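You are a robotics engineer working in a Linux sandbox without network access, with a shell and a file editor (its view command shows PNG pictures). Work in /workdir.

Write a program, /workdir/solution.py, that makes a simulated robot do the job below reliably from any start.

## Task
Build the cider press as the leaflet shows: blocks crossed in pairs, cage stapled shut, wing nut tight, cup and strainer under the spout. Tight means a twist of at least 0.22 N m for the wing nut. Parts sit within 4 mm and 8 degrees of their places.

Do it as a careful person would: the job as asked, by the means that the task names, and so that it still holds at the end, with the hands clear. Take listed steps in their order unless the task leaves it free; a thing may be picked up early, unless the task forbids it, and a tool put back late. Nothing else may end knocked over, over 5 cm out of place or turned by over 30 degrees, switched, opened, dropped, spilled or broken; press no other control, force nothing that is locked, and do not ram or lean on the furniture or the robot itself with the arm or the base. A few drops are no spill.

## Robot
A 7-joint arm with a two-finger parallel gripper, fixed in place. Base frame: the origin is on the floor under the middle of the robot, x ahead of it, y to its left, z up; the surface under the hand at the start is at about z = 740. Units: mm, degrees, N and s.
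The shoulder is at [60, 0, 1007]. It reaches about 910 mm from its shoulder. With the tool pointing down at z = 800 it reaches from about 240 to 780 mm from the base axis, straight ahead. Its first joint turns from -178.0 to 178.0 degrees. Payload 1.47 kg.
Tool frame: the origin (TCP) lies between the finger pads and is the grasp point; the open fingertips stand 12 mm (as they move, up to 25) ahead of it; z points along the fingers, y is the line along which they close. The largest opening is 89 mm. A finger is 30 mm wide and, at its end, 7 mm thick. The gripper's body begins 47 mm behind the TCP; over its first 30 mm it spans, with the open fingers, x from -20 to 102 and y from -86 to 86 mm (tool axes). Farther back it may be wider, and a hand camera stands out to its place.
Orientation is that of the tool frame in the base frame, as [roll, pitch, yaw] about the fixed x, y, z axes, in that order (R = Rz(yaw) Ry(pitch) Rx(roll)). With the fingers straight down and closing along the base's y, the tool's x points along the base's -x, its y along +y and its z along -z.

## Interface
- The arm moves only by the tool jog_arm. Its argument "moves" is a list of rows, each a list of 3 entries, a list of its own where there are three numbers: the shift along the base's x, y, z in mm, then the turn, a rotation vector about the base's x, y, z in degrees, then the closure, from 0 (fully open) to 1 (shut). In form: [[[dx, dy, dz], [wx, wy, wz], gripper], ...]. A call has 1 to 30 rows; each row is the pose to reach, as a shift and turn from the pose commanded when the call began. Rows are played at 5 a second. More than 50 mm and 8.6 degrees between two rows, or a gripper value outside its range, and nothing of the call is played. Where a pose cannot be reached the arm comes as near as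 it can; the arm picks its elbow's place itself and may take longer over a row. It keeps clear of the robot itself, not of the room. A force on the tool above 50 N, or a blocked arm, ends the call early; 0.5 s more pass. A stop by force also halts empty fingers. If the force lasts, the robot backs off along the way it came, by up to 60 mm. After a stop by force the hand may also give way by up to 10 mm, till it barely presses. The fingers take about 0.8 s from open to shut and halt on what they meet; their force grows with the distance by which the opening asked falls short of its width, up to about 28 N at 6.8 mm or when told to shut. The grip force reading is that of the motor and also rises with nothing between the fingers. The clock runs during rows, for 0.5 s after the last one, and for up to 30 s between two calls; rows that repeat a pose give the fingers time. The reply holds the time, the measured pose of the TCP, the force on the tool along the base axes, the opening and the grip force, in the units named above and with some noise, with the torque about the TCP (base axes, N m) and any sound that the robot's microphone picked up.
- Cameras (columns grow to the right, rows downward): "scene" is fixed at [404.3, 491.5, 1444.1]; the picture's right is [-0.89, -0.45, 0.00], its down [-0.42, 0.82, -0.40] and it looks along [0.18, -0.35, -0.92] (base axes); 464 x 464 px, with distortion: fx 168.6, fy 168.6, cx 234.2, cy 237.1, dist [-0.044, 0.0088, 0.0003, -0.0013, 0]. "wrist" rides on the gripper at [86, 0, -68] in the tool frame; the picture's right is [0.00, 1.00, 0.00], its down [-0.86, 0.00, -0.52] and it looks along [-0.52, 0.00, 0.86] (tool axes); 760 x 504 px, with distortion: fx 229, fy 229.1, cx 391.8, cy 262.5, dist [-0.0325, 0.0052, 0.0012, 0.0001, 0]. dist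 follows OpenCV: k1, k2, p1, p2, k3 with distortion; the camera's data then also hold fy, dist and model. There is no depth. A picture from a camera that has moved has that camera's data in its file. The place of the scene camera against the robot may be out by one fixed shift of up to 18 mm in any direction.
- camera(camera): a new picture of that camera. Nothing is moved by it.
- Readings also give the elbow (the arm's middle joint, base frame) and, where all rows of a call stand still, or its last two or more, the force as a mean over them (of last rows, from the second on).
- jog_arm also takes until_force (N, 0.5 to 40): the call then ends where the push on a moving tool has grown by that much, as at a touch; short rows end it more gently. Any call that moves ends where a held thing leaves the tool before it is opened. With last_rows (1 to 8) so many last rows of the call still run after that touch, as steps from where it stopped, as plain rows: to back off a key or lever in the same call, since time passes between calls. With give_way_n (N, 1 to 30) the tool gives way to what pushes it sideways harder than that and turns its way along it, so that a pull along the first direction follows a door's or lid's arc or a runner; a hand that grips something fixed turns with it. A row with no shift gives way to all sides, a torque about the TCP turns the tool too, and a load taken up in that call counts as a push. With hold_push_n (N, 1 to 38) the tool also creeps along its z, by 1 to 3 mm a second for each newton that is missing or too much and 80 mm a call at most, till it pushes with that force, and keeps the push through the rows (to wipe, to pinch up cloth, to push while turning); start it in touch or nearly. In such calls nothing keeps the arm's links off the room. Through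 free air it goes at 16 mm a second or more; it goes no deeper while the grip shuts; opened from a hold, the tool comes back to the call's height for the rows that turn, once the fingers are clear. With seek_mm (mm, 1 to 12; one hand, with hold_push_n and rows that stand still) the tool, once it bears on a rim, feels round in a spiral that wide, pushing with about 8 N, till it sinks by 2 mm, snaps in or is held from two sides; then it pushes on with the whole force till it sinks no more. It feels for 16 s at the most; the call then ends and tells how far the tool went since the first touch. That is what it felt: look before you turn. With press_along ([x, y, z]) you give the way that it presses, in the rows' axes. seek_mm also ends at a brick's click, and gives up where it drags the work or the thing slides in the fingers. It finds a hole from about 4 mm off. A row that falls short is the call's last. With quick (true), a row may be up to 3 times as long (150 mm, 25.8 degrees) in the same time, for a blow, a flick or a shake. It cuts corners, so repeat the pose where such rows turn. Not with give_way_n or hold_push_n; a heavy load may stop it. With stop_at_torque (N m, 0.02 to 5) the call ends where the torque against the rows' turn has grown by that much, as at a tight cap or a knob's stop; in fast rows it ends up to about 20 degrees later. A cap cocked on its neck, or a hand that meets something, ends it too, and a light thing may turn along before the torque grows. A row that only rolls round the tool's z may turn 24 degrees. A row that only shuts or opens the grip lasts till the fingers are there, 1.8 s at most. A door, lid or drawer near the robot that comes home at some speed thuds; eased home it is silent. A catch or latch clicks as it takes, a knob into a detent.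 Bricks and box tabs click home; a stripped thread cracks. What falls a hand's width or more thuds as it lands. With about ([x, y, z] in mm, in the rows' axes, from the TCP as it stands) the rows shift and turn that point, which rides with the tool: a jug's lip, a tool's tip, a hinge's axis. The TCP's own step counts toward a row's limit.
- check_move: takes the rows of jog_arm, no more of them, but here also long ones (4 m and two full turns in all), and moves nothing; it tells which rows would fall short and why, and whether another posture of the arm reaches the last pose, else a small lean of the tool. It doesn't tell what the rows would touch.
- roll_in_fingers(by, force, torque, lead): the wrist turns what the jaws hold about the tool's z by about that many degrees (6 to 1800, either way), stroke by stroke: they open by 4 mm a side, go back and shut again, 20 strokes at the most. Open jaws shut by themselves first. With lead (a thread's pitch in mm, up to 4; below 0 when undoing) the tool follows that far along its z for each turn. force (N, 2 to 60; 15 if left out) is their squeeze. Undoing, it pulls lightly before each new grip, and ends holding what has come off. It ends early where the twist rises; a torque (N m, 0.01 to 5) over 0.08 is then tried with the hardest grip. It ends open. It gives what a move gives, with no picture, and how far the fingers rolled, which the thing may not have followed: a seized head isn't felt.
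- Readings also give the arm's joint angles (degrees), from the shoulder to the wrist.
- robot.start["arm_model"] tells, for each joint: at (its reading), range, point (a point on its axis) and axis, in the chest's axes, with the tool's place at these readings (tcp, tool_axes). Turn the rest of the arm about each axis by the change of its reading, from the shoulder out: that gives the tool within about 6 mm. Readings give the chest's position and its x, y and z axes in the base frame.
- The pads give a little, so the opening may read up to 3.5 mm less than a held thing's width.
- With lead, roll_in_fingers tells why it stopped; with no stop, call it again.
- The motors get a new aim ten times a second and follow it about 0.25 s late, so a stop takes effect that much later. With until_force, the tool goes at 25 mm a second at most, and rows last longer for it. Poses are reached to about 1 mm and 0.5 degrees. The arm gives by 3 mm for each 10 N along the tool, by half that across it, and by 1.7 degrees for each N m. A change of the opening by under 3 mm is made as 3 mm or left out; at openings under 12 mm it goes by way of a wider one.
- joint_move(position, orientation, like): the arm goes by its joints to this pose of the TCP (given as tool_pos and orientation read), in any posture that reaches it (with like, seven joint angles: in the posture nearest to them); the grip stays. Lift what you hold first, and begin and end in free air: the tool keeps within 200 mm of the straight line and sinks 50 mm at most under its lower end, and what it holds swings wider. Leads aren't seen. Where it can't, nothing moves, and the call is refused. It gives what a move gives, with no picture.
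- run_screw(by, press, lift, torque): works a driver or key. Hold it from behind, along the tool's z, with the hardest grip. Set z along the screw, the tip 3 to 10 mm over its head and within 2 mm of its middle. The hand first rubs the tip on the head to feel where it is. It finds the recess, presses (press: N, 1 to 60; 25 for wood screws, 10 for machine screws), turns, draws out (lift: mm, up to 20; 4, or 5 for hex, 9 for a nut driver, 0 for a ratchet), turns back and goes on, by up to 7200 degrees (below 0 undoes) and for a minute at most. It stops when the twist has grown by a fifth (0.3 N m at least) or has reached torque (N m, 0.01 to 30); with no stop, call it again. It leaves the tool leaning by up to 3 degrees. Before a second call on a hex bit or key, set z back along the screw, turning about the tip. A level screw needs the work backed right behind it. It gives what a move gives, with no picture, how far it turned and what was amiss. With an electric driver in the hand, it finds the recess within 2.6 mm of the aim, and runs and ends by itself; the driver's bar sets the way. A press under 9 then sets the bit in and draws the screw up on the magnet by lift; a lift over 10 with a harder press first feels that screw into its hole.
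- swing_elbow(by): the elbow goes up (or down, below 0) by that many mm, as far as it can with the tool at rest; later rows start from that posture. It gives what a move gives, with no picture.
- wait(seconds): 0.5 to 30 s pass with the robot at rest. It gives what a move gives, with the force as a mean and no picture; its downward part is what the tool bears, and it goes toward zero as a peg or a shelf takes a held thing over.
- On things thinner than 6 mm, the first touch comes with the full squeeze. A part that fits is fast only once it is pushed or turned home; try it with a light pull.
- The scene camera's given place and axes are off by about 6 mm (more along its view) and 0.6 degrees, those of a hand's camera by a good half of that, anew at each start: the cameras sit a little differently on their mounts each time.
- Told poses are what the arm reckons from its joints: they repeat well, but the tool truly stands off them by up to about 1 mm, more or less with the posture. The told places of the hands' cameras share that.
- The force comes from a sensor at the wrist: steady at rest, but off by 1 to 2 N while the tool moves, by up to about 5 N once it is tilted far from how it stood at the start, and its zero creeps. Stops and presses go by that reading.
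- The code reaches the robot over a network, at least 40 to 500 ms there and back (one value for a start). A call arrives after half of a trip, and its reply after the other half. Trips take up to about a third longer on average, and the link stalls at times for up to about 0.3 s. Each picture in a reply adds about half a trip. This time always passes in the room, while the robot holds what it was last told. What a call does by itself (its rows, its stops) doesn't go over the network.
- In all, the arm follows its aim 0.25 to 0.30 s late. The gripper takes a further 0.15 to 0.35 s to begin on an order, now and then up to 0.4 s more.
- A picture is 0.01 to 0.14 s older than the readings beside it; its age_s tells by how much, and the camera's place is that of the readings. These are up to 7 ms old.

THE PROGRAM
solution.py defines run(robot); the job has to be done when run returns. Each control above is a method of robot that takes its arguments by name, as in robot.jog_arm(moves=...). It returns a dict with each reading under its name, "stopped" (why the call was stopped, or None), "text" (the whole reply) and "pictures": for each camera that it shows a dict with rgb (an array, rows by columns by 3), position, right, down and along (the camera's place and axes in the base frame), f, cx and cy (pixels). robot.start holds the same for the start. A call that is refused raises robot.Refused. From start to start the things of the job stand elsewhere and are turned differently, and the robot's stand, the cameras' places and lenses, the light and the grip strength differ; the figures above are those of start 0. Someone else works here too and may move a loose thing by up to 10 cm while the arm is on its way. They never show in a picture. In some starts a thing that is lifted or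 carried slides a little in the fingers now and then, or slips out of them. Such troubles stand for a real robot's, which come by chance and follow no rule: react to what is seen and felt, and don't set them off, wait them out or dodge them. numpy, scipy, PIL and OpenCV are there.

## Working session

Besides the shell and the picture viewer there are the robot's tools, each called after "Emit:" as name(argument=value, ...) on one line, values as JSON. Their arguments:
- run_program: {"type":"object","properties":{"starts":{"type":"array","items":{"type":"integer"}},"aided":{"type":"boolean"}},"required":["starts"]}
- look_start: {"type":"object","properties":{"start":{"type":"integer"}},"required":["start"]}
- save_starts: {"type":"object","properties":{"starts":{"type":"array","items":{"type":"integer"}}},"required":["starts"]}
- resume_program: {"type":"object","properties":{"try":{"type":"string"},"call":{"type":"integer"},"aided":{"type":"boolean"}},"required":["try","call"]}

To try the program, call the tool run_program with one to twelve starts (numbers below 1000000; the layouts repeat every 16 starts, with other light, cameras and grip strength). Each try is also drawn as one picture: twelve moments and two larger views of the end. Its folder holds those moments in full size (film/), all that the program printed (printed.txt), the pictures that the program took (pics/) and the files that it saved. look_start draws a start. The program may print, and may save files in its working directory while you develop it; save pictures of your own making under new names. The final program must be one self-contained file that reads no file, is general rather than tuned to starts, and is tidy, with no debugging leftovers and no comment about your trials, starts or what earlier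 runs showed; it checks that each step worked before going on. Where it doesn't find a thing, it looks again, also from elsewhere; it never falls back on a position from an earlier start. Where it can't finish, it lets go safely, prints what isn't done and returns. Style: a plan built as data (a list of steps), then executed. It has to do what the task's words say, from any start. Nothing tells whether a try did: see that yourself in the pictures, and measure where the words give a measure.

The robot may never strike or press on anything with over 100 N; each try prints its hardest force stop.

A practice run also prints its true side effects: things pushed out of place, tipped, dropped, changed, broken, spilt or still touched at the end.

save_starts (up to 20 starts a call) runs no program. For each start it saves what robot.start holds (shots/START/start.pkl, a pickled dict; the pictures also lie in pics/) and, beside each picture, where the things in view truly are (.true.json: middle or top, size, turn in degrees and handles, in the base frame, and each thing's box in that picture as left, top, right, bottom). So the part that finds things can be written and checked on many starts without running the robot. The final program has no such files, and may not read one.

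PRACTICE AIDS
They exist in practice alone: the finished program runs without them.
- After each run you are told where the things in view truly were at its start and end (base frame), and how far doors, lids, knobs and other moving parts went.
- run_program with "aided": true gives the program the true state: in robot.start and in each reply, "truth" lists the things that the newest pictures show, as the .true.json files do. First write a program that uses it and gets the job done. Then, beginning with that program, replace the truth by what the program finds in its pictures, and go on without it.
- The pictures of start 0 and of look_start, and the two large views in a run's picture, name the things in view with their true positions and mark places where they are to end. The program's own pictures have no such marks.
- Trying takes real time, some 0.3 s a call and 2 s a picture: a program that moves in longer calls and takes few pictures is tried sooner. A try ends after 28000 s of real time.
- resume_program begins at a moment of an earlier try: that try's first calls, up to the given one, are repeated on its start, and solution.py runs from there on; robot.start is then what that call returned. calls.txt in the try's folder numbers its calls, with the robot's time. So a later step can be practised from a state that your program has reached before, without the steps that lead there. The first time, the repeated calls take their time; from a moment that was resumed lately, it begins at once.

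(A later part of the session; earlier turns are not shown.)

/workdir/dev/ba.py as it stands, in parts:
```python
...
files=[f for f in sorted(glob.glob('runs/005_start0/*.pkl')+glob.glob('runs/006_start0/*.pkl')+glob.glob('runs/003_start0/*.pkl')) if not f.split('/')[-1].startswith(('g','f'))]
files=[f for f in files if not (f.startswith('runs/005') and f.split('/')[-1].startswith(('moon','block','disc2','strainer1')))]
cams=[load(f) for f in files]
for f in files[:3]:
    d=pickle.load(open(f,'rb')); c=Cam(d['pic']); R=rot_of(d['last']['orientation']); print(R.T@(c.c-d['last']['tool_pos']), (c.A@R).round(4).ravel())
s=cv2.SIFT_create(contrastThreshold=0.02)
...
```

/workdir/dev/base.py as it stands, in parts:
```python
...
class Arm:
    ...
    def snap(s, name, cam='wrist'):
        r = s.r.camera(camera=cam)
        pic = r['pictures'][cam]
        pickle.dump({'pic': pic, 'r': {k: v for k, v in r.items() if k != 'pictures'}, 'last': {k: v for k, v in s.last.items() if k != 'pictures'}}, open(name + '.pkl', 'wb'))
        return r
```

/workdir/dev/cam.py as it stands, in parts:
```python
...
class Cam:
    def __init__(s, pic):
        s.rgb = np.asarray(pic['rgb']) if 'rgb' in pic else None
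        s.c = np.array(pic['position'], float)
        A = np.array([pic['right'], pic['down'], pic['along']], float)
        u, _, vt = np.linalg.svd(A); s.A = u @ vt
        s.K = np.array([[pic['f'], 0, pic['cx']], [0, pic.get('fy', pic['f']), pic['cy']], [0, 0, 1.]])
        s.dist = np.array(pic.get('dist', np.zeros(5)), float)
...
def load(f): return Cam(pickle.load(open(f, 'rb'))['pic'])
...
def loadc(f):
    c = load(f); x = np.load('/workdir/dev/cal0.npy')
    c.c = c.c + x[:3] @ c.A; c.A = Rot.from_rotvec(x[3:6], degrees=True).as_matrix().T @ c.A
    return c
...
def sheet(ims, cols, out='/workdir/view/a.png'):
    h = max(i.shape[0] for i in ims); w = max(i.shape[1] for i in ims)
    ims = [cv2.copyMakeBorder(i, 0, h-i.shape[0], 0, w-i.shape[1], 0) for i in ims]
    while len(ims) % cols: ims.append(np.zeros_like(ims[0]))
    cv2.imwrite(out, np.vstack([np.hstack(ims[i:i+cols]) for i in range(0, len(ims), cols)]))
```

View /workdir/view/a.png

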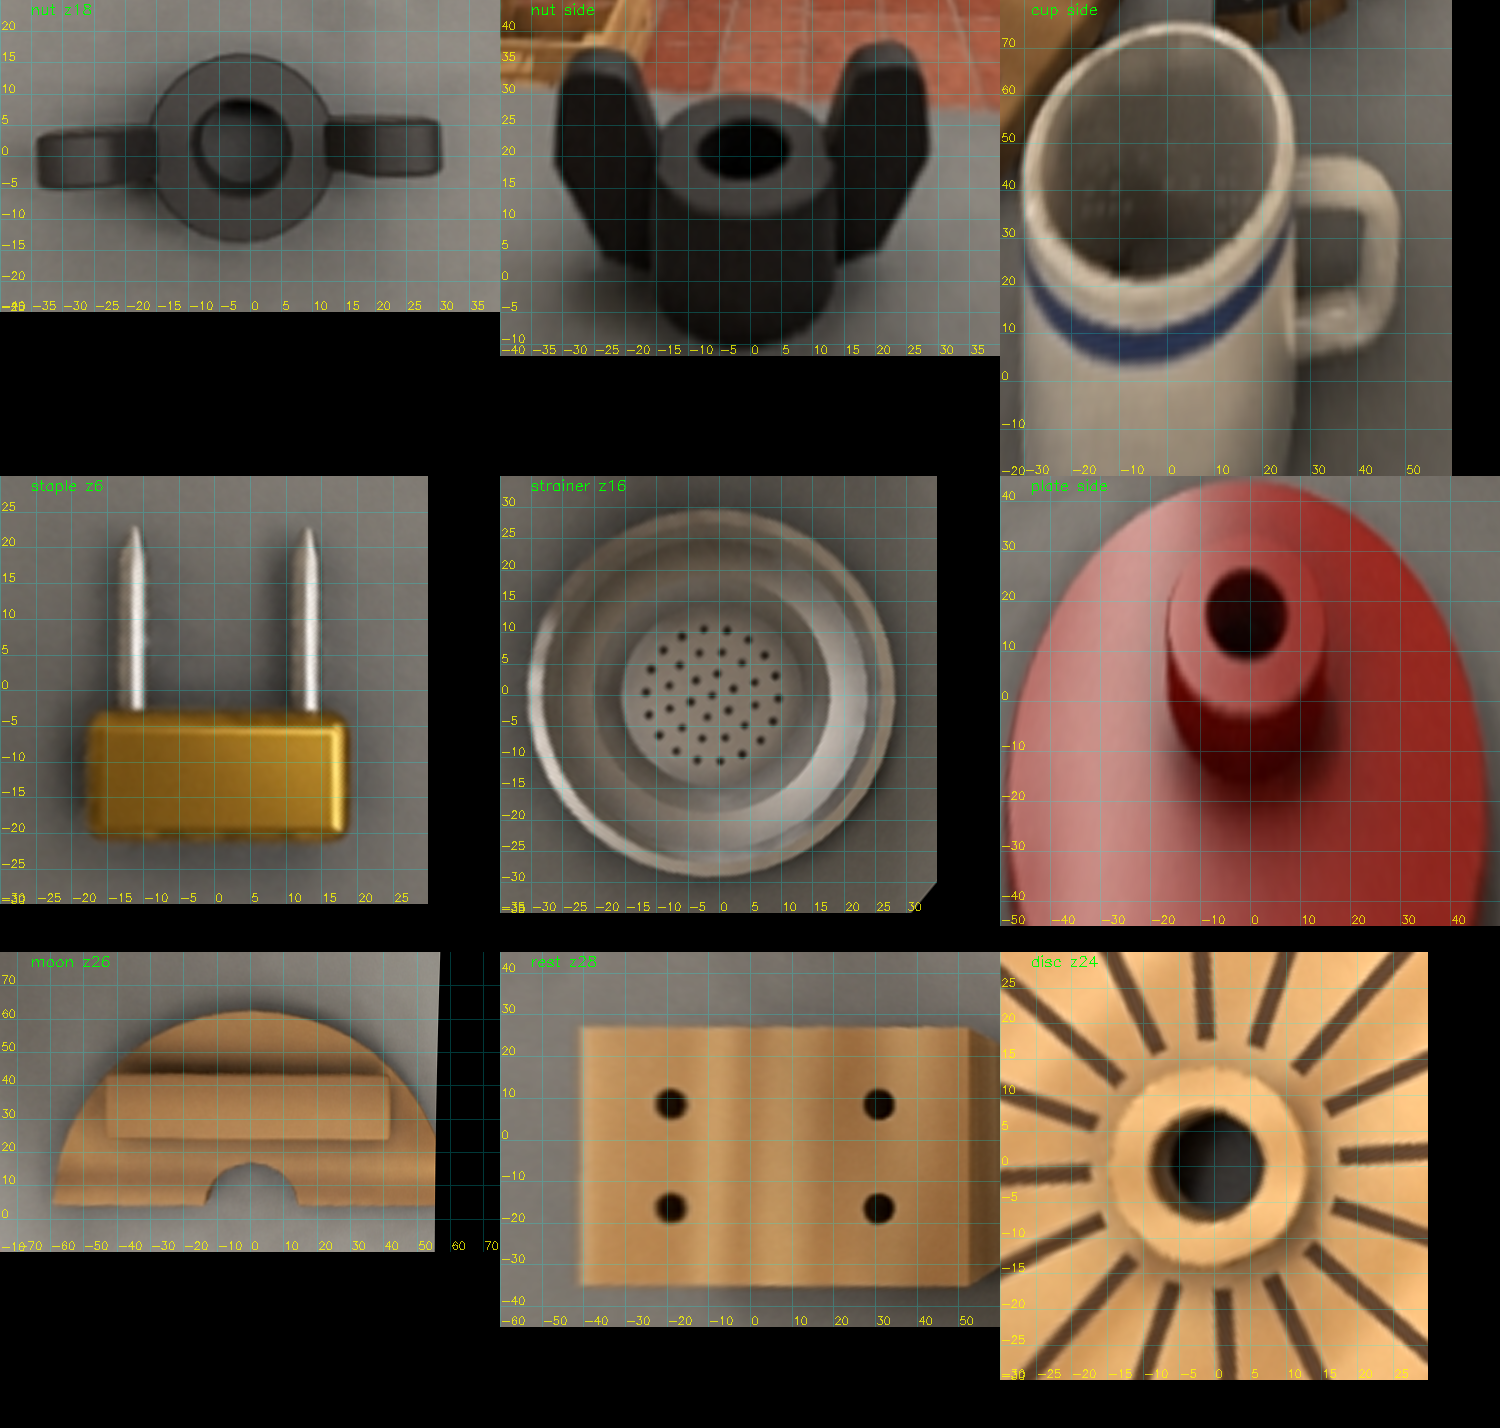

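```bash
cd /workdir; mkdir -p src; cat > src/10_geometry.py <<'EOF'
import cv2
import numpy as np
from scipy.optimize import least_squares
from scipy.spatial import ConvexHull
from scipy.spatial.transform import Rotation

# ------------------------------------------------------------------ geometry

UP = np.array([0.0, 0.0, 1.0])


def shift(x=0.0, y=0.0, z=0.0):
    pose = np.eye(4)
    pose[:3, 3] = x, y, z
    return pose


def turn(x=0.0, y=0.0, z=0.0):
    """The pose of a rotation vector, in degrees."""
    pose = np.eye(4)
    pose[:3, :3] = cv2.Rodrigues(np.radians([float(x), float(y), float(z)]))[0]
    return pose


def inverse(pose):
    back = np.eye(4)
    back[:3, :3] = pose[:3, :3].T
    back[:3, 3] = -pose[:3, :3].T @ pose[:3, 3]
    return back


def apply(pose, points):
    return np.asarray(points, float) @ pose[:3, :3].T + pose[:3, 3]


def unit(vectors):
    return vectors / np.maximum(np.linalg.norm(vectors, axis=-1, keepdims=True), 1e-9)


def wrap(degrees):
    return (degrees + 180.0) % 360.0 - 180.0


def yaw_of(pose):
    return np.degrees(np.arctan2(pose[1, 0], pose[0, 0]))


def between(start, end):
    """Shift and rotation vector, in the base's axes, from one pose to another."""
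    spin = Rotation.from_matrix(end[:3, :3] @ start[:3, :3].T).as_rotvec(degrees=True)
    return end[:3, 3] - start[:3, 3], spin


def apart(start, end):
    """Distance and angle between two poses."""
    return tuple(np.linalg.norm(part) for part in between(start, end))


def moved(pose, by, spin=(0, 0, 0)):
    """A pose shifted, and turned about its own origin, in the base's axes."""
    return shift(*(pose[:3, 3] + by)) @ turn(*spin) @ shift(*-pose[:3, 3]) @ pose


def arc(radius, first=0.0, last=360.0, count=25):
    angles = np.radians(np.linspace(first, last, count))
    return radius * np.c_[np.cos(angles), np.sin(angles)]


def at_height(outline, z):
    return np.c_[outline, np.full(len(outline), float(z))]


class Shape:
    """A rigid thing: convex solids, which hide and obstruct, and the edges that a picture shows."""

    def __init__(self):
        self.hulls, self.rounds = [], []
        self.edge_points, self.edge_ways = np.zeros((0, 3)), np.zeros((0, 3))
        self.planes, self.first_plane = np.zeros((0, 4)), []

    def solid(self, corners, at=np.eye(4)):
        corners = apply(at, corners)
        faces = ConvexHull(corners).equations
        faces = faces[np.unique(faces.round(3) + 0.0, axis=0, return_index=True)[1]]
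        self.hulls.append(corners)
        self.first_plane.append(len(self.planes))
        self.planes = np.vstack([self.planes, faces])
        self.corners = np.vstack(self.hulls)
        self.middle = (self.corners.min(0) + self.corners.max(0)) / 2
        self.radius = np.linalg.norm(self.corners - self.middle, axis=1).max()
        return self

    def path(self, corners, at=np.eye(4), spacing=3.0):
        corners = apply(at, corners)
        for a, b in zip(corners[:-1], corners[1:]):
            count = max(1, int(np.linalg.norm(b - a) / spacing + 0.37))
            self.edge_points = np.vstack([self.edge_points, a + np.outer((np.arange(count) + 0.5) / count, b - a)])
            self.edge_ways = np.vstack([self.edge_ways, np.tile(unit(b - a), (count, 1))])
        return self

    def circle(self, radius, z, at=np.eye(4), first=0.0, last=360.0):
        count = max(16, int(np.radians(last - first) * radius / 3.0))
        rim = at_height(arc(radius, first, last, 2 * count + 1)[1::2], z)
        self.edge_points = np.vstack([self.edge_points, apply(at, rim)])
        self.edge_ways = np.vstack([self.edge_ways, unit(np.cross(UP, rim)) @ at[:3, :3].T])
        return self

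    def prism(self, outline, z0, z1, at=np.eye(4), edges=True):
        low, high = at_height(outline, z0), at_height(outline, z1)
        if edges:
            for corners in [np.vstack([low, low[:1]]), np.vstack([high, high[:1]]), *zip(low, high)]:
                self.path(corners, at)
        return self.solid(np.vstack([low, high]), at)

    def box(self, x0, x1, y0, y1, z0, z1, at=np.eye(4), edges=True):
        return self.prism([(x0, y0), (x1, y0), (x1, y1), (x0, y1)], z0, z1, at, edges)

    def drum(self, radius, z0, z1, at=np.eye(4), rims=True, sides=True):
        if rims:
            self.circle(radius, z0, at).circle(radius, z1, at)
        if sides:
            heights = np.linspace(z0, z1, max(3, int((z1 - z0) / 2.6)))[1:-1]
            self.rounds.append((apply(at, np.outer(heights, UP)), at[:3, 2], radius))
        return self.prism(arc(radius, count=13 if radius < 10 else 25)[:-1], z0, z1, at, edges=False)

    def edges(self, eye):
        """Points on the edges and outlines that an eye there may see, and their directions."""
        points, ways = [self.edge_points], [self.edge_ways]
        for line, axis, radius in self.rounds:
            toward = eye - line[0] - axis * ((eye - line[0]) @ axis)
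            sine = radius / max(np.linalg.norm(toward), 1e-6)
            if sine < 0.8:
                for side in (-1, 1):
                    out = sine * unit(toward) + side * np.sqrt(1 - sine ** 2) * np.cross(axis, unit(toward))
                    points.append(line + radius * out)
                    ways.append(np.tile(axis, (len(line), 1)))
        return np.vstack(points), np.vstack(ways)

    def distance(self, points):
        """How far, at least, each point lies outside."""
        heights = points @ self.planes[:, :3].T + self.planes[:, 3]
        return np.maximum.reduceat(heights, self.first_plane, axis=1).min(1)

    def hides(self, eye, points, grow=-0.35):
        """Which points the solids, grown by that much, hide from the eye."""
        start = points @ self.planes[:, :3].T + self.planes[:, 3] - grow
        rate = unit(eye - points) @ self.planes[:, :3].T
        cross = -start / np.where(np.abs(rate) < 1e-9, 1e-9, rate)
        entering = rate <= -1e-9
        enter = np.maximum.reduceat(np.where(entering, cross, 0.0), self.first_plane, axis=1)
        leave = np.minimum.reduceat(np.where(entering, np.inf, cross), self.first_plane, axis=1)
        leave = np.minimum(leave, np.linalg.norm(eye - points, axis=1)[:, None])
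        return (leave > np.maximum(enter, 0.0) + 0.05).any(1)
EOF
cat > dev/pmodels.py <<'EOF'
# parametric models, for measuring dimensions
SIDEWAYS = turn(x=90)
def m_press(d):
    s = Shape()
    s.box(d['bx0'], d['bx1'], -d['by'], d['by'], 0, d['bz'])
    s.drum(d['ro'], d['tz0'], d['floor'], rims=False, sides=False)
    s.circle(d['ro'], d['rim'], first=10, last=350).circle(d['ri'], d['rim'], first=10, last=350).circle(d['ri'], d['floor'], first=10, last=350).circle(d['ro'], d['tz0'], first=10, last=350)
    for a in range(15, 360, 15):
        s.box(d['ri'], d['ro'] - 0.5, -12.6, 12.6, d['tz0'], d['rim'], turn(z=a), edges=False)
    for side in (1, -1):
        s.box(-d['ribw'], d['ribw'], side*d['rib0'], side*d['rib1'], d['floor'], d['ribz'])
        s.box(d['ro'], d['spx'], side*d['spi'], side*d['spo'], d['spz0'], d['spz1'])
    s.box(d['ri'], d['spx'], -d['spi'], d['spi'], d['spz0'], d['floor'], edges=False)
    s.drum(d['sr'], d['floor'], d['sz'] - 6, rims=False).circle(d['tipr'], d['sz'])
    s.circle(d['co'], d['bz'], shift(d['cx'])).circle(d['ci'], d['bz'], shift(d['cx']))
    for a in (60, 180, 300):
        s.drum(d['lr'], d['bz'], d['tz0'], turn(z=a) @ shift(d['lx']), rims=False)
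    return s
P_press = dict(bx0=-112, bx1=172, by=106, bz=15, ro=98, ri=93, tz0=96, floor=102, rim=116, ribw=2, rib0=71, rib1=88, ribz=114, spx=118, spi=11, spo=14, spz0=100, spz1=112, sr=6.5, sz=246, tipr=4, co=27, ci=24.5, cx=132, lr=7, lx=92)
def m_cage(d):
    s = Shape()
    for k in range(8):
        a = (k - 3.5)*d['pitch']
        s.box(d['r0'], d['r1'], -d['w'], d['w'], 0, d['h'], turn(z=a))
    for z0, z1 in ((d['h0'], d['h1']), (d['h2'], d['h3'])):
        s.circle(d['hr'], z0, first=-84, last=84).circle(d['hr'], z1, first=-84, last=84)
        for a in np.arange(-77, 78, 14): s.box(d['r1'], d['hr'] - .5, -9.8, 9.8, z0, z1, turn(z=a), edges=False)
    for side in (1, -1):
        at = shift(d['lx'], side*d['ly'])
        s.drum(d['lr'], d['lz0'], d['lz1'], at).circle(d['hole'], d['lz1'], at)
    return s
P_cage = dict(pitch=22, r0=71, r1=78, w=11.5, h=94, h0=12, h1=26, h2=70, h3=84, hr=80, lx=12, ly=90.5, lr=7, lz0=70, lz1=86, hole=3.3)
def m_disc(d):
    s = Shape().drum(d['r'], 0, d['h']).drum(d['hr'], d['h'], d['hh']).circle(d['hole'], d['hh'])
    return s
P_disc = dict(r=68, h=10, hr=14, hh=24, hole=8)
def m_moon(d):
    s = Shape(); a = np.degrees(np.arccos(d['x0']/d['r'])); b = np.degrees(np.arccos(d['x0']/d['n']))
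    yo, yi = np.sqrt(d['r']**2 - d['x0']**2), np.sqrt(d['n']**2 - d['x0']**2)
    for z in (0, d['h']):
        s.circle(d['r'], z, first=-a, last=a).circle(d['n'], z, first=-b, last=b)
        for side in (1, -1): s.path([(d['x0'], side*yi, z), (d['x0'], side*yo, z)])
    s.prism(arc(d['r'], -76, 76, 13), 0, d['h'], edges=False)
    for side in (1, -1): s.prism([(d['x0'], side*yi), (d['x0'], side*yo), (16.5, side*64), (16.5, side*8)], 0, d['h'], edges=False)
    return s.box(d['c0'], d['c1'], -d['cl'], d['cl'], d['h'], d['ch'])
P_moon = dict(r=66, x0=1, n=16, h=12, c0=23, c1=42, cl=42, ch=26)
def m_block(d): return Shape().box(-d['l'], d['l'], -d['w'], d['w'], 0, d['h'])
P_block = dict(l=50, w=11, h=20)
def m_plate(d): return Shape().drum(d['r'], 0, d['h']).drum(d['hr'], d['h'], d['hh']).circle(d['hole'], d['hh'])
P_plate = dict(r=44, h=6, hr=15, hh=18, hole=8)
def m_washer(d): return Shape().drum(d['r'], d['z0'], d['z1']).circle(d['hole'], d['z1'])
P_washer = dict(r=18, z0=8, z1=13, hole=8.3)
def m_nut(d):
    s = Shape().drum(d['r'], 0, d['h']).circle(d['hole'], d['h'])
    for a in (0, 180):
        s.prism([(13, 2), (d['x1'], d['z1']), (d['x2'], d['z2']), (d['x3'], d['z3']), (d['x4'], d['z4']), (d['x5'], d['z5']), (13, 19)], -d['t'], d['t'], turn(z=a) @ SIDEWAYS)
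    return s
P_nut = dict(r=14.8, h=19, hole=7.8, t=4, x1=21, z1=6, x2=29, z2=20, x3=28, z3=31, x4=24, z4=35, x5=17, z5=32)
def m_staple(d):
    at = shift(0, 0, 6) @ SIDEWAYS
    s = Shape().box(-d['l'], d['l'], -d['t'], d['t'], 0, d['h'], at)
    for side in (1, -1): s.drum(d['r'], -21, 0, at @ shift(side*d['s']), rims=False)
    return s
P_staple = dict(l=18, t=6, h=18, r=1.8, s=12)
def m_cup(d):
    s = Shape().drum(d['r'], 0, d['h']).circle(d['ri'], d['h']).circle(d['r'], d['b0']).circle(d['r'], d['b1'])
    s.drum(d['hr'], 14, 40, shift(d['hx']), rims=False)
    for z in (d['z0'], d['z1']): s.drum(d['hr'], 28, 42, shift(z=z) @ turn(y=90), rims=False)
    return s
P_cup = dict(r=27, h=54, ri=24, b0=44, b1=49, hr=3.6, hx=46, z0=11, z1=43)
def m_strainer(d):
    s = Shape().drum(d['r'], d['z0'], d['h']).circle(d['ri'], d['h'])
    s.circle(d['r2'], d['z2']).circle(d['r3'], d['z3']).circle(d['r4'], d['z4'])
    s.planes[:, 3] += 200
    return s
P_strainer = dict(r=29, z0=7, h=16, ri=27, r2=26.5, z2=9, r3=20, z3=8, r4=15.5, z4=1.5)
def m_rest(d):
    s = Shape().box(-d['l'], d['l'], -d['w'], d['w'], 0, d['h'])
    for x in (1, -1):
        for y in (1, -1): s.circle(d['r'], d['h'], shift(x*d['hx'], y*d['hy']))
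    return s
P_rest = dict(l=45, w=30, h=30, r=3.6, hx=24, hy=12)
EOF
cat > src/30_vision.py <<'EOF'


# -------------------------------------------------------------------- vision

def told_camera(picture):
    """The pose of a picture's camera as the robot tells it."""
    pose = shift(*picture["position"])
    axes = np.array([picture["right"], picture["down"], picture["along"]], float)
    pose[:3, :3] = Rotation.from_matrix(axes.T).as_matrix()
    return pose


class View:
    """A picture of the hand's camera, with the poses of camera and tool and the opening of the jaws."""

    def __init__(self, picture, camera, tool, gap):
        self.rgb = np.ascontiguousarray(picture["rgb"])
        self.smooth = cv2.GaussianBlur(self.rgb.astype(np.float32), (0, 0), 0.6)
        self.camera, self.tool, self.gap = camera, tool, gap
        self.focus = np.array([picture["f"], picture.get("fy", picture["f"])], float)
        self.centre = np.array([picture["cx"], picture["cy"]], float) - 0.5
        self.warp = np.array(picture.get("dist", np.zeros(5)), float)

    @property
    def eye(self):
        return self.camera[:3, 3]

    def project(self, points):
        """Pixels of points; those behind or far beside the camera land outside the picture."""
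        local = apply(inverse(self.camera), points)
        depth = np.maximum(local[..., 2], 1e-3)
        x, y = np.clip(local[..., 0] / depth, -3, 3), np.clip(local[..., 1] / depth, -3, 3)
        k1, k2, p1, p2, k3 = self.warp
        r2 = x * x + y * y
        gain = 1 + r2 * (k1 + r2 * (k2 + r2 * k3))
        bent = [x * gain + 2 * p1 * x * y + p2 * (r2 + 2 * x * x), y * gain + p1 * (r2 + 2 * y * y) + 2 * p2 * x * y]
        return np.stack(bent, -1) * self.focus + self.centre

    def bearings(self, pixels):
        """Unit rays through pixels, in the camera's axes."""
        bent = ((np.asarray(pixels, float) - self.centre) / self.focus).reshape(-1, 1, 2)
        flat = cv2.undistortPoints(bent, np.eye(3), self.warp).reshape(-1, 2)
        return unit(at_height(flat, 1.0))

    def sample(self, pixels, image=None):
        pixels = pixels.astype(np.float32)
        return cv2.remap(self.smooth if image is None else image, pixels[..., 0], pixels[..., 1], cv2.INTER_LINEAR,
                         borderMode=cv2.BORDER_REPLICATE)

    def in_frame(self, pixels, margin=4):
        return ((pixels >= margin) & (pixels < np.array(self.rgb.shape[1::-1]) - margin)).all(-1)

    def shows(self, points, things=()):
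        """Which points lie in the picture, hidden neither by the hand nor by these (shape, pose) things."""
        free = self.in_frame(self.project(points))
        for shape, pose, grow in [(hand_shape(self.gap), self.tool, 1.2)] + [(*thing, -0.35) for thing in things]:
            if free.any():
                back = inverse(pose)
                free[free] = ~shape.hides(apply(back, self.eye), apply(back, points[free]), grow)
        return free

    def across(self, points, ways):
        """Pixels of edge points, and unit steps in the picture across their edges."""
        pixels = self.project(points)
        along = unit(self.project(points + 0.1 * ways) - pixels)
        return pixels, np.c_[-along[:, 1], along[:, 0]]

    def steepness(self, pixels, normals, reach):
        """Offsets across each edge, the colour's slope at them, and the brightness round about."""
        offsets = np.arange(-reach - 1.0, reach + 1.01, 0.5)
        line = pixels[:, None] + offsets[:, None] * normals[:, None]
        along = np.c_[normals[:, 1], -normals[:, 0]][:, None]
        colours = (self.sample(line - along) + self.sample(line) + self.sample(line + along)) / 3
        slope = np.linalg.norm(colours[:, 2:] - colours[:, :-2], axis=2)
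        return offsets[1:-1], slope, colours.mean((1, 2))[:, None] + 40.0

    def nearest_edges(self, pixels, normals, reach):
        """For each point: how far across lies the likeliest edge of the picture, and how clear that is (0 to 1)."""
        offsets, slope, light = self.steepness(pixels, normals, reach)
        before, here, after = slope[:, :-2], slope[:, 1:-1], slope[:, 2:]
        clear = np.where((here >= before) & (here > after), np.clip((here - 2.5) / light / 0.1, 0, 1), 0.0)
        merit = clear * (here / light) ** 0.25 * np.exp(-(offsets[1:-1] / (0.6 * reach + 0.4)) ** 2)
        best = np.arange(len(pixels)), merit.argmax(1)
        fine = 0.25 * (before - after)[best] / np.minimum((before + after - 2 * here)[best], -1e-6)
        return offsets[1:-1][best[1]] + np.clip(fine, -0.25, 0.25), clear[best]


def visible_edges(shape, pose, view, others):
    """The edge points of a shape that a view shows, and their directions, in the shape's axes."""
    points, ways = shape.edges(apply(inverse(pose), view.eye))
    placed = apply(pose, points)
    end_on = np.abs((unit(placed - view.eye) * (ways @ pose[:3, :3].T)).sum(1)) > 0.97
    keep = view.shows(placed, [(shape, pose), *others]) & ~end_on
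    return points[keep], ways[keep]


def fit(shape, guess, views, leeway, others=(), reaches=(6, 4, 3, 2, 2, 1.5, 1.5), in_hand=False):
    """Fits a shape's edges to pictures. Gives the pose and the share of its edges that the pictures bear out.

    leeway: how far the guess may be off, in x, y, z (mm) and about them (degrees).
    in_hand: the guess and the result are in the tool's frame.
    """
    pose, support = guess, 0.0
    frames = [view.tool if in_hand else np.eye(4) for view in views]
    stiffness = 1.0 / np.maximum(leeway, 1e-3) ** 2
    for step, reach in enumerate(reaches):
        if step % 3 == 0:
            seen = [visible_edges(shape, frame @ pose, view, others) for view, frame in zip(views, frames)]
        rows, misses, weights = [], [], []
        for view, frame, (points, ways) in zip(views, frames, seen):
            if len(points) < 8:
                continue
            local = apply(pose, points)
            placed = apply(frame, local)
            pixels, normals = view.across(placed, ways @ (frame @ pose)[:3, :3].T)
            miss, clear = view.nearest_edges(pixels, normals, reach)
            rates = np.stack([((view.project(placed + 0.1 * axis) - pixels) * normals).sum(1) / 0.1
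                              for axis in frame[:3, :3].T], 1)
            rows.append(np.c_[rates, np.radians(np.cross(local - pose[:3, 3], rates))])
            misses.append(miss)
            weights.append(clear)
        if not rows:
            return guess, 0.0
        rows, misses, weights = np.vstack(rows), np.concatenate(misses), np.concatenate(weights)
        support = np.mean(np.minimum(2 * weights, 1) * (np.abs(misses) < 0.9))
        strayed, change = np.concatenate(between(guess, pose)), np.zeros(6)
        for _ in range(4):
            trust = 0.5 * weights / (1 + ((misses - rows @ change) / (0.3 * reach)) ** 2)
            change = np.linalg.solve(rows.T * trust @ rows + np.diag(stiffness),
                                     rows.T * trust @ misses - stiffness * strayed)
        pose = moved(pose, change[:3], change[3:])
    return pose, support
EOF
cat > src/20_hand.py <<'EOF'


# ------------------------------------------------------------------ the hand

OPEN = 88.8


def tip_of(gap):
    """How far the fingertips stand ahead of the TCP at an opening."""
    return np.sqrt(55.0 ** 2 - (gap / 2 - 9.0) ** 2) - 29.9


def hand_shape(gap, known={}):
    """Fingers, linkage and body at an opening, in the tool's frame."""
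    gap = float(np.round(gap))
    if gap not in known:
        half, tip, hand = gap / 2, tip_of(gap), Shape()
        for at in (np.eye(4), turn(z=180)):
            hand.box(-15.5, 15.5, half, half + 7, tip - 39, tip, at, edges=False)
            hand.box(-13, 13, half + 4, half + 12, tip - 44, tip - 11, at, edges=False)
            for outline in ([(half + 5, tip - 36), (half + 17, tip - 38), (half + 33, tip - 58), (half + 33, tip - 68),
                             (half + 5, tip - 50)],
                            [(half + 33, tip - 58), (half + 33, tip - 68), (48, -97), (14, -76), (half + 5, tip - 50)]):
                hand.solid([(x, y, z) for x in (-13, 13) for y, z in outline], at)
        hand.solid([(x * a, y * b, z) for a in (-1, 1) for b in (-1, 1) for x, y, z in (
            (20, 40, -47), (15, 50, -49), (26, 44, -56), (20, 54, -60), (30, 30, -77), (22, 54, -90),
            (34, 20, -110), (38, 12, -150), (20, 47, -145))])
        known[gap] = hand
    return known[gap]
EOF
cat > dev/dims.py <<'EOF'
import pickle,sys
for f in ('src/10_geometry.py','src/20_hand.py','src/30_vision.py','dev/pmodels.py'): exec(open(f).read())
np.set_printoptions(precision=2,suppress=True)
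cal=np.load('dev/cal0.npy'); st=pickle.load(open('shots/0/start.pkl','rb'))
T0=shift(*st['tool_pos']); T0[:3,:3]=Rotation.from_euler('xyz',st['orientation'],degrees=True).as_matrix()
mount=inverse(T0)@told_camera(st['pictures']['wrist'])
def V(n):
    d=pickle.load(open('runs/00%s_start0/%s.pkl'%tuple(n.split(':')),'rb')); c=told_camera(d['pic'])
    v=View(d['pic'],c@shift(*cal[:3])@turn(*cal[3:]),c@inverse(mount),88.8); v.centre+=0.5; return v
def draw(shape,pose,views,half,size=380,others=()):
    ims=[]
    for v in views:
        pts,_=visible_edges(shape,pose,v,others); uv=v.project(apply(pose,pts)); c=v.project(apply(pose,shape.middle[None]))[0]
        h=half*229/(apply(inverse(v.camera@inverse(np.eye(4))),apply(pose,shape.middle))[2]); sc=size/2/h
        M=np.array([[sc,0,size/2-sc*c[0]],[0,sc,size/2-sc*c[1]]]); im=cv2.warpAffine(v.rgb[...,::-1],M,(size,size),flags=cv2.INTER_CUBIC)
        for p in uv@M[:,:2].T+M[:,2]: cv2.circle(im,(int(p[0]*16),int(p[1]*16)),14,(0,255,0),-1,16,4)
        ims.append(im)
    return ims
def dims(name,pose,names,fixed=(),freez=False):
    views=[V(n) for n in names]; mk=globals()['m_'+name]; d=dict(globals()['P_'+name]); keys=[k for k in d if k not in fixed]; d0=dict(d)
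    pose,s=fit(mk(d),pose,views,[20,20,1 if freez else 0,0,0,20])
    for reach in (4,3,3,2,2,2,1.5,1.5,1.5):
        sh=mk(d); alt=[mk({**d,k:d[k]+1e-3}) for k in keys]; R=[];M=[];W=[]
        for v in views:
            eye=apply(inverse(pose),v.eye); pts,ways=sh.edges(eye); P=apply(pose,pts)
            keep=v.shows(P,[(sh,pose)])&(np.abs((unit(P-v.eye)*(ways@pose[:3,:3].T)).sum(1))<.97)
            if keep.sum()<8: continue
            uv,n=v.across(P[keep],ways[keep]@pose[:3,:3].T); m,w=v.nearest_edges(uv,n,reach)
            def col(Q): return ((v.project(Q[keep])-uv)*n).sum(1)/1e-3
            cols=[col(apply(pose,a.edges(eye)[0])) if len(a.edges(eye)[0])==len(pts) else np.zeros(keep.sum()) for a in alt]
            cols+=[col(apply(moved(pose,1e-3*np.eye(3)[i]),pts)) for i in range(3)]+[col(apply(moved(pose,np.zeros(3),(0,0,1e-3)),pts))]
            R.append(np.stack(cols,1));M.append(m);W.append(w)
        R=np.vstack(R);M=np.concatenate(M);W=np.concatenate(W); ch=np.zeros(R.shape[1])
        stiff=np.r_[np.full(len(keys),0.3),1e-3,1e-3,1e-2 if freez else 1e6,1e-3]; off=np.r_[[d[k]-d0[k] for k in keys],0,0,0,0]
        for _ in range(4):
            t=W/(1+((M-R@ch)/(.3*reach))**2); ch=np.linalg.solve(R.T*t@R+np.diag(stiff),R.T*t@M-stiff*off)
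        for k,c in zip(keys,ch): d[k]+=c
        pose=moved(pose,ch[-4:-1],(0,0,ch[-1]))
    print(name,pose[:3,3],round(yaw_of(pose),2),'sup %.2f'%np.mean((abs(M)<.9)*np.minimum(2*W,1)),' '.join('%s=%.2f'%kv for kv in d.items()))
    return draw(mk(d),pose,views,mk(d).radius*1.05)
def U(x,y,a,z=740): return shift(x,y,z)@turn(z=a)
if __name__=='__main__':
    sys.path.insert(0,'dev'); from cam import sheet
    ims=[]
    ims+=dims('press',U(459,90,-90),['5:p0','7:p5','5:p1','5:p3','5:p4','7:p6','7:p7','7:p8','7:p9','7:p10'])[:2]
    ims+=dims('cage',U(502,-143,-77)@shift(-42),['7:cage3','7:cage5','7:cage4','7:cage6','5:cage0','5:cage1','5:cage2'],fixed=('h',),freez=True)[:2]
    dims('cage',U(671,176,-32)@shift(-42),['7:cage7','7:cage8'],fixed=('h',),freez=True)
    ims+=dims('disc',U(372,309,0),['6:disc1','6:disc0','6:disc2'],fixed=('hh',),freez=True)[:1]
    ims+=dims('moon',U(335,476,-71)@shift(-33.5),['6:moon1','6:moon0','6:moon2'],fixed=('ch',),freez=True)[:1]
    dims('block',U(421,597,-108),['6:block0','6:block1','6:block2'],fixed=('h',),freez=True)
    ims+=dims('plate',U(371,-278,0),['6:plate1','6:plate0','6:plate2'],fixed=('hh',),freez=True)[:1]
    ims+=dims('washer',U(304,-382,0),['5:washer1','5:washer0','5:washer2'])[:1]
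    ims+=dims('nut',U(278,-279,96),['6:nut5','5:nut0','5:nut1','5:nut2','6:nut3','6:nut4'])[:2]
    ims+=dims('staple',U(422,-407,127)@shift(0,-3.5),['5:staple1','5:staple0','5:staple2'])[:1]
    ims+=dims('cup',U(342,-155,-73)@shift(-11.5),['5:cup2','5:cup1','5:cup0'],fixed=('h',),freez=True)[:2]
    ims+=dims('strainer',U(599,-434,0),['6:strainer2','6:strainer0','6:strainer1'],fixed=('h',),freez=True)[:2]
    ims+=dims('rest',U(574,-320,0),['6:rest1','6:rest0','6:rest2','5:rest0','5:rest1'])[:1]
    sheet(ims,4)
EOF
time python3 dev/dims.py
```

```text
press [458.85  89.82 740.  ] -90.0 sup 0.80 bx0=-110.30 bx1=173.74 by=107.07 bz=15.74 ro=98.81 ri=93.60 tz0=99.09 floor=103.24 rim=114.29 ribw=1.86 rib0=71.30 rib1=87.44 ribz=116.07 spx=117.19 spi=11.35 spo=14.65 spz0=99.48 spz1=112.34 sr=6.67 sz=247.41 tipr=4.00 co=27.15 ci=23.82 cx=131.58 lr=6.52 lx=88.68
cage [ 491.23 -102.53  740.12] -77.25 sup 0.84 pitch=22.10 r0=70.77 r1=78.35 w=11.13 h=94.00 h0=14.00 h1=30.89 h2=70.12 h3=85.91 hr=80.68 lx=12.08 ly=90.96 lr=7.31 lz0=68.89 lz1=85.88 hole=3.30
cage [634.62 198.04 740.16] -32.48 sup 0.89 pitch=22.14 r0=70.69 r1=78.21 w=11.15 h=94.00 h0=13.76 h1=28.79 h2=70.14 h3=84.67 hr=79.32 lx=11.89 ly=90.87 lr=7.37 lz0=68.97 lz1=86.01 hole=3.27
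disc [371.03 309.02 740.03] -0.52 sup 0.92 r=67.80 h=9.98 hr=13.69 hh=24.00 hole=7.91
moon [323.15 507.52 740.16] -70.84 sup 0.85 r=65.44 x0=1.12 n=15.43 h=11.83 c0=24.23 c1=43.34 cl=42.58 ch=26.00
block [419.52 597.37 739.77] -108.07 sup 0.93 l=49.58 w=10.80 h=20.00
plate [ 370.17 -277.57  739.59] 0.88 sup 0.88 r=43.76 h=6.14 hr=15.58 hh=18.00 hole=8.09
washer [ 302.44 -381.98  740.  ] 0.1 sup 0.91 r=17.39 z0=8.31 z1=13.45 hole=8.39
nut [ 277.43 -279.55  740.  ] 96.88 sup 0.81 r=14.74 h=20.17 hole=7.57 t=3.84 x1=21.45 z1=6.36 x2=29.70 z2=20.54 x3=29.10 z3=31.94 x4=26.77 z4=35.30 x5=18.18 z5=34.13
staple [ 424.32 -404.8   740.  ] 126.54 sup 0.74 l=17.18 t=5.11 h=16.61 r=1.52 s=12.06
cup [ 337.01 -144.02  740.44] -72.32 sup 0.86 r=27.05 h=54.00 ri=23.89 b0=43.87 b1=49.47 hr=3.42 hx=45.03 z0=12.90 z1=42.82
strainer [ 598.77 -433.63  741.31] 0.8 sup 0.80 r=29.02 z0=5.66 h=16.00 ri=26.87 r2=25.96 z2=8.85 r3=19.90 z3=7.96 r4=15.91 z4=1.02
rest [ 578.66 -320.22  740.  ] 0.03 sup 0.98 l=44.75 w=29.78 h=32.47 r=3.51 hx=23.98 hy=12.01
real	0m29.040s
user	0m36.056s
sys	0m1.099s
```

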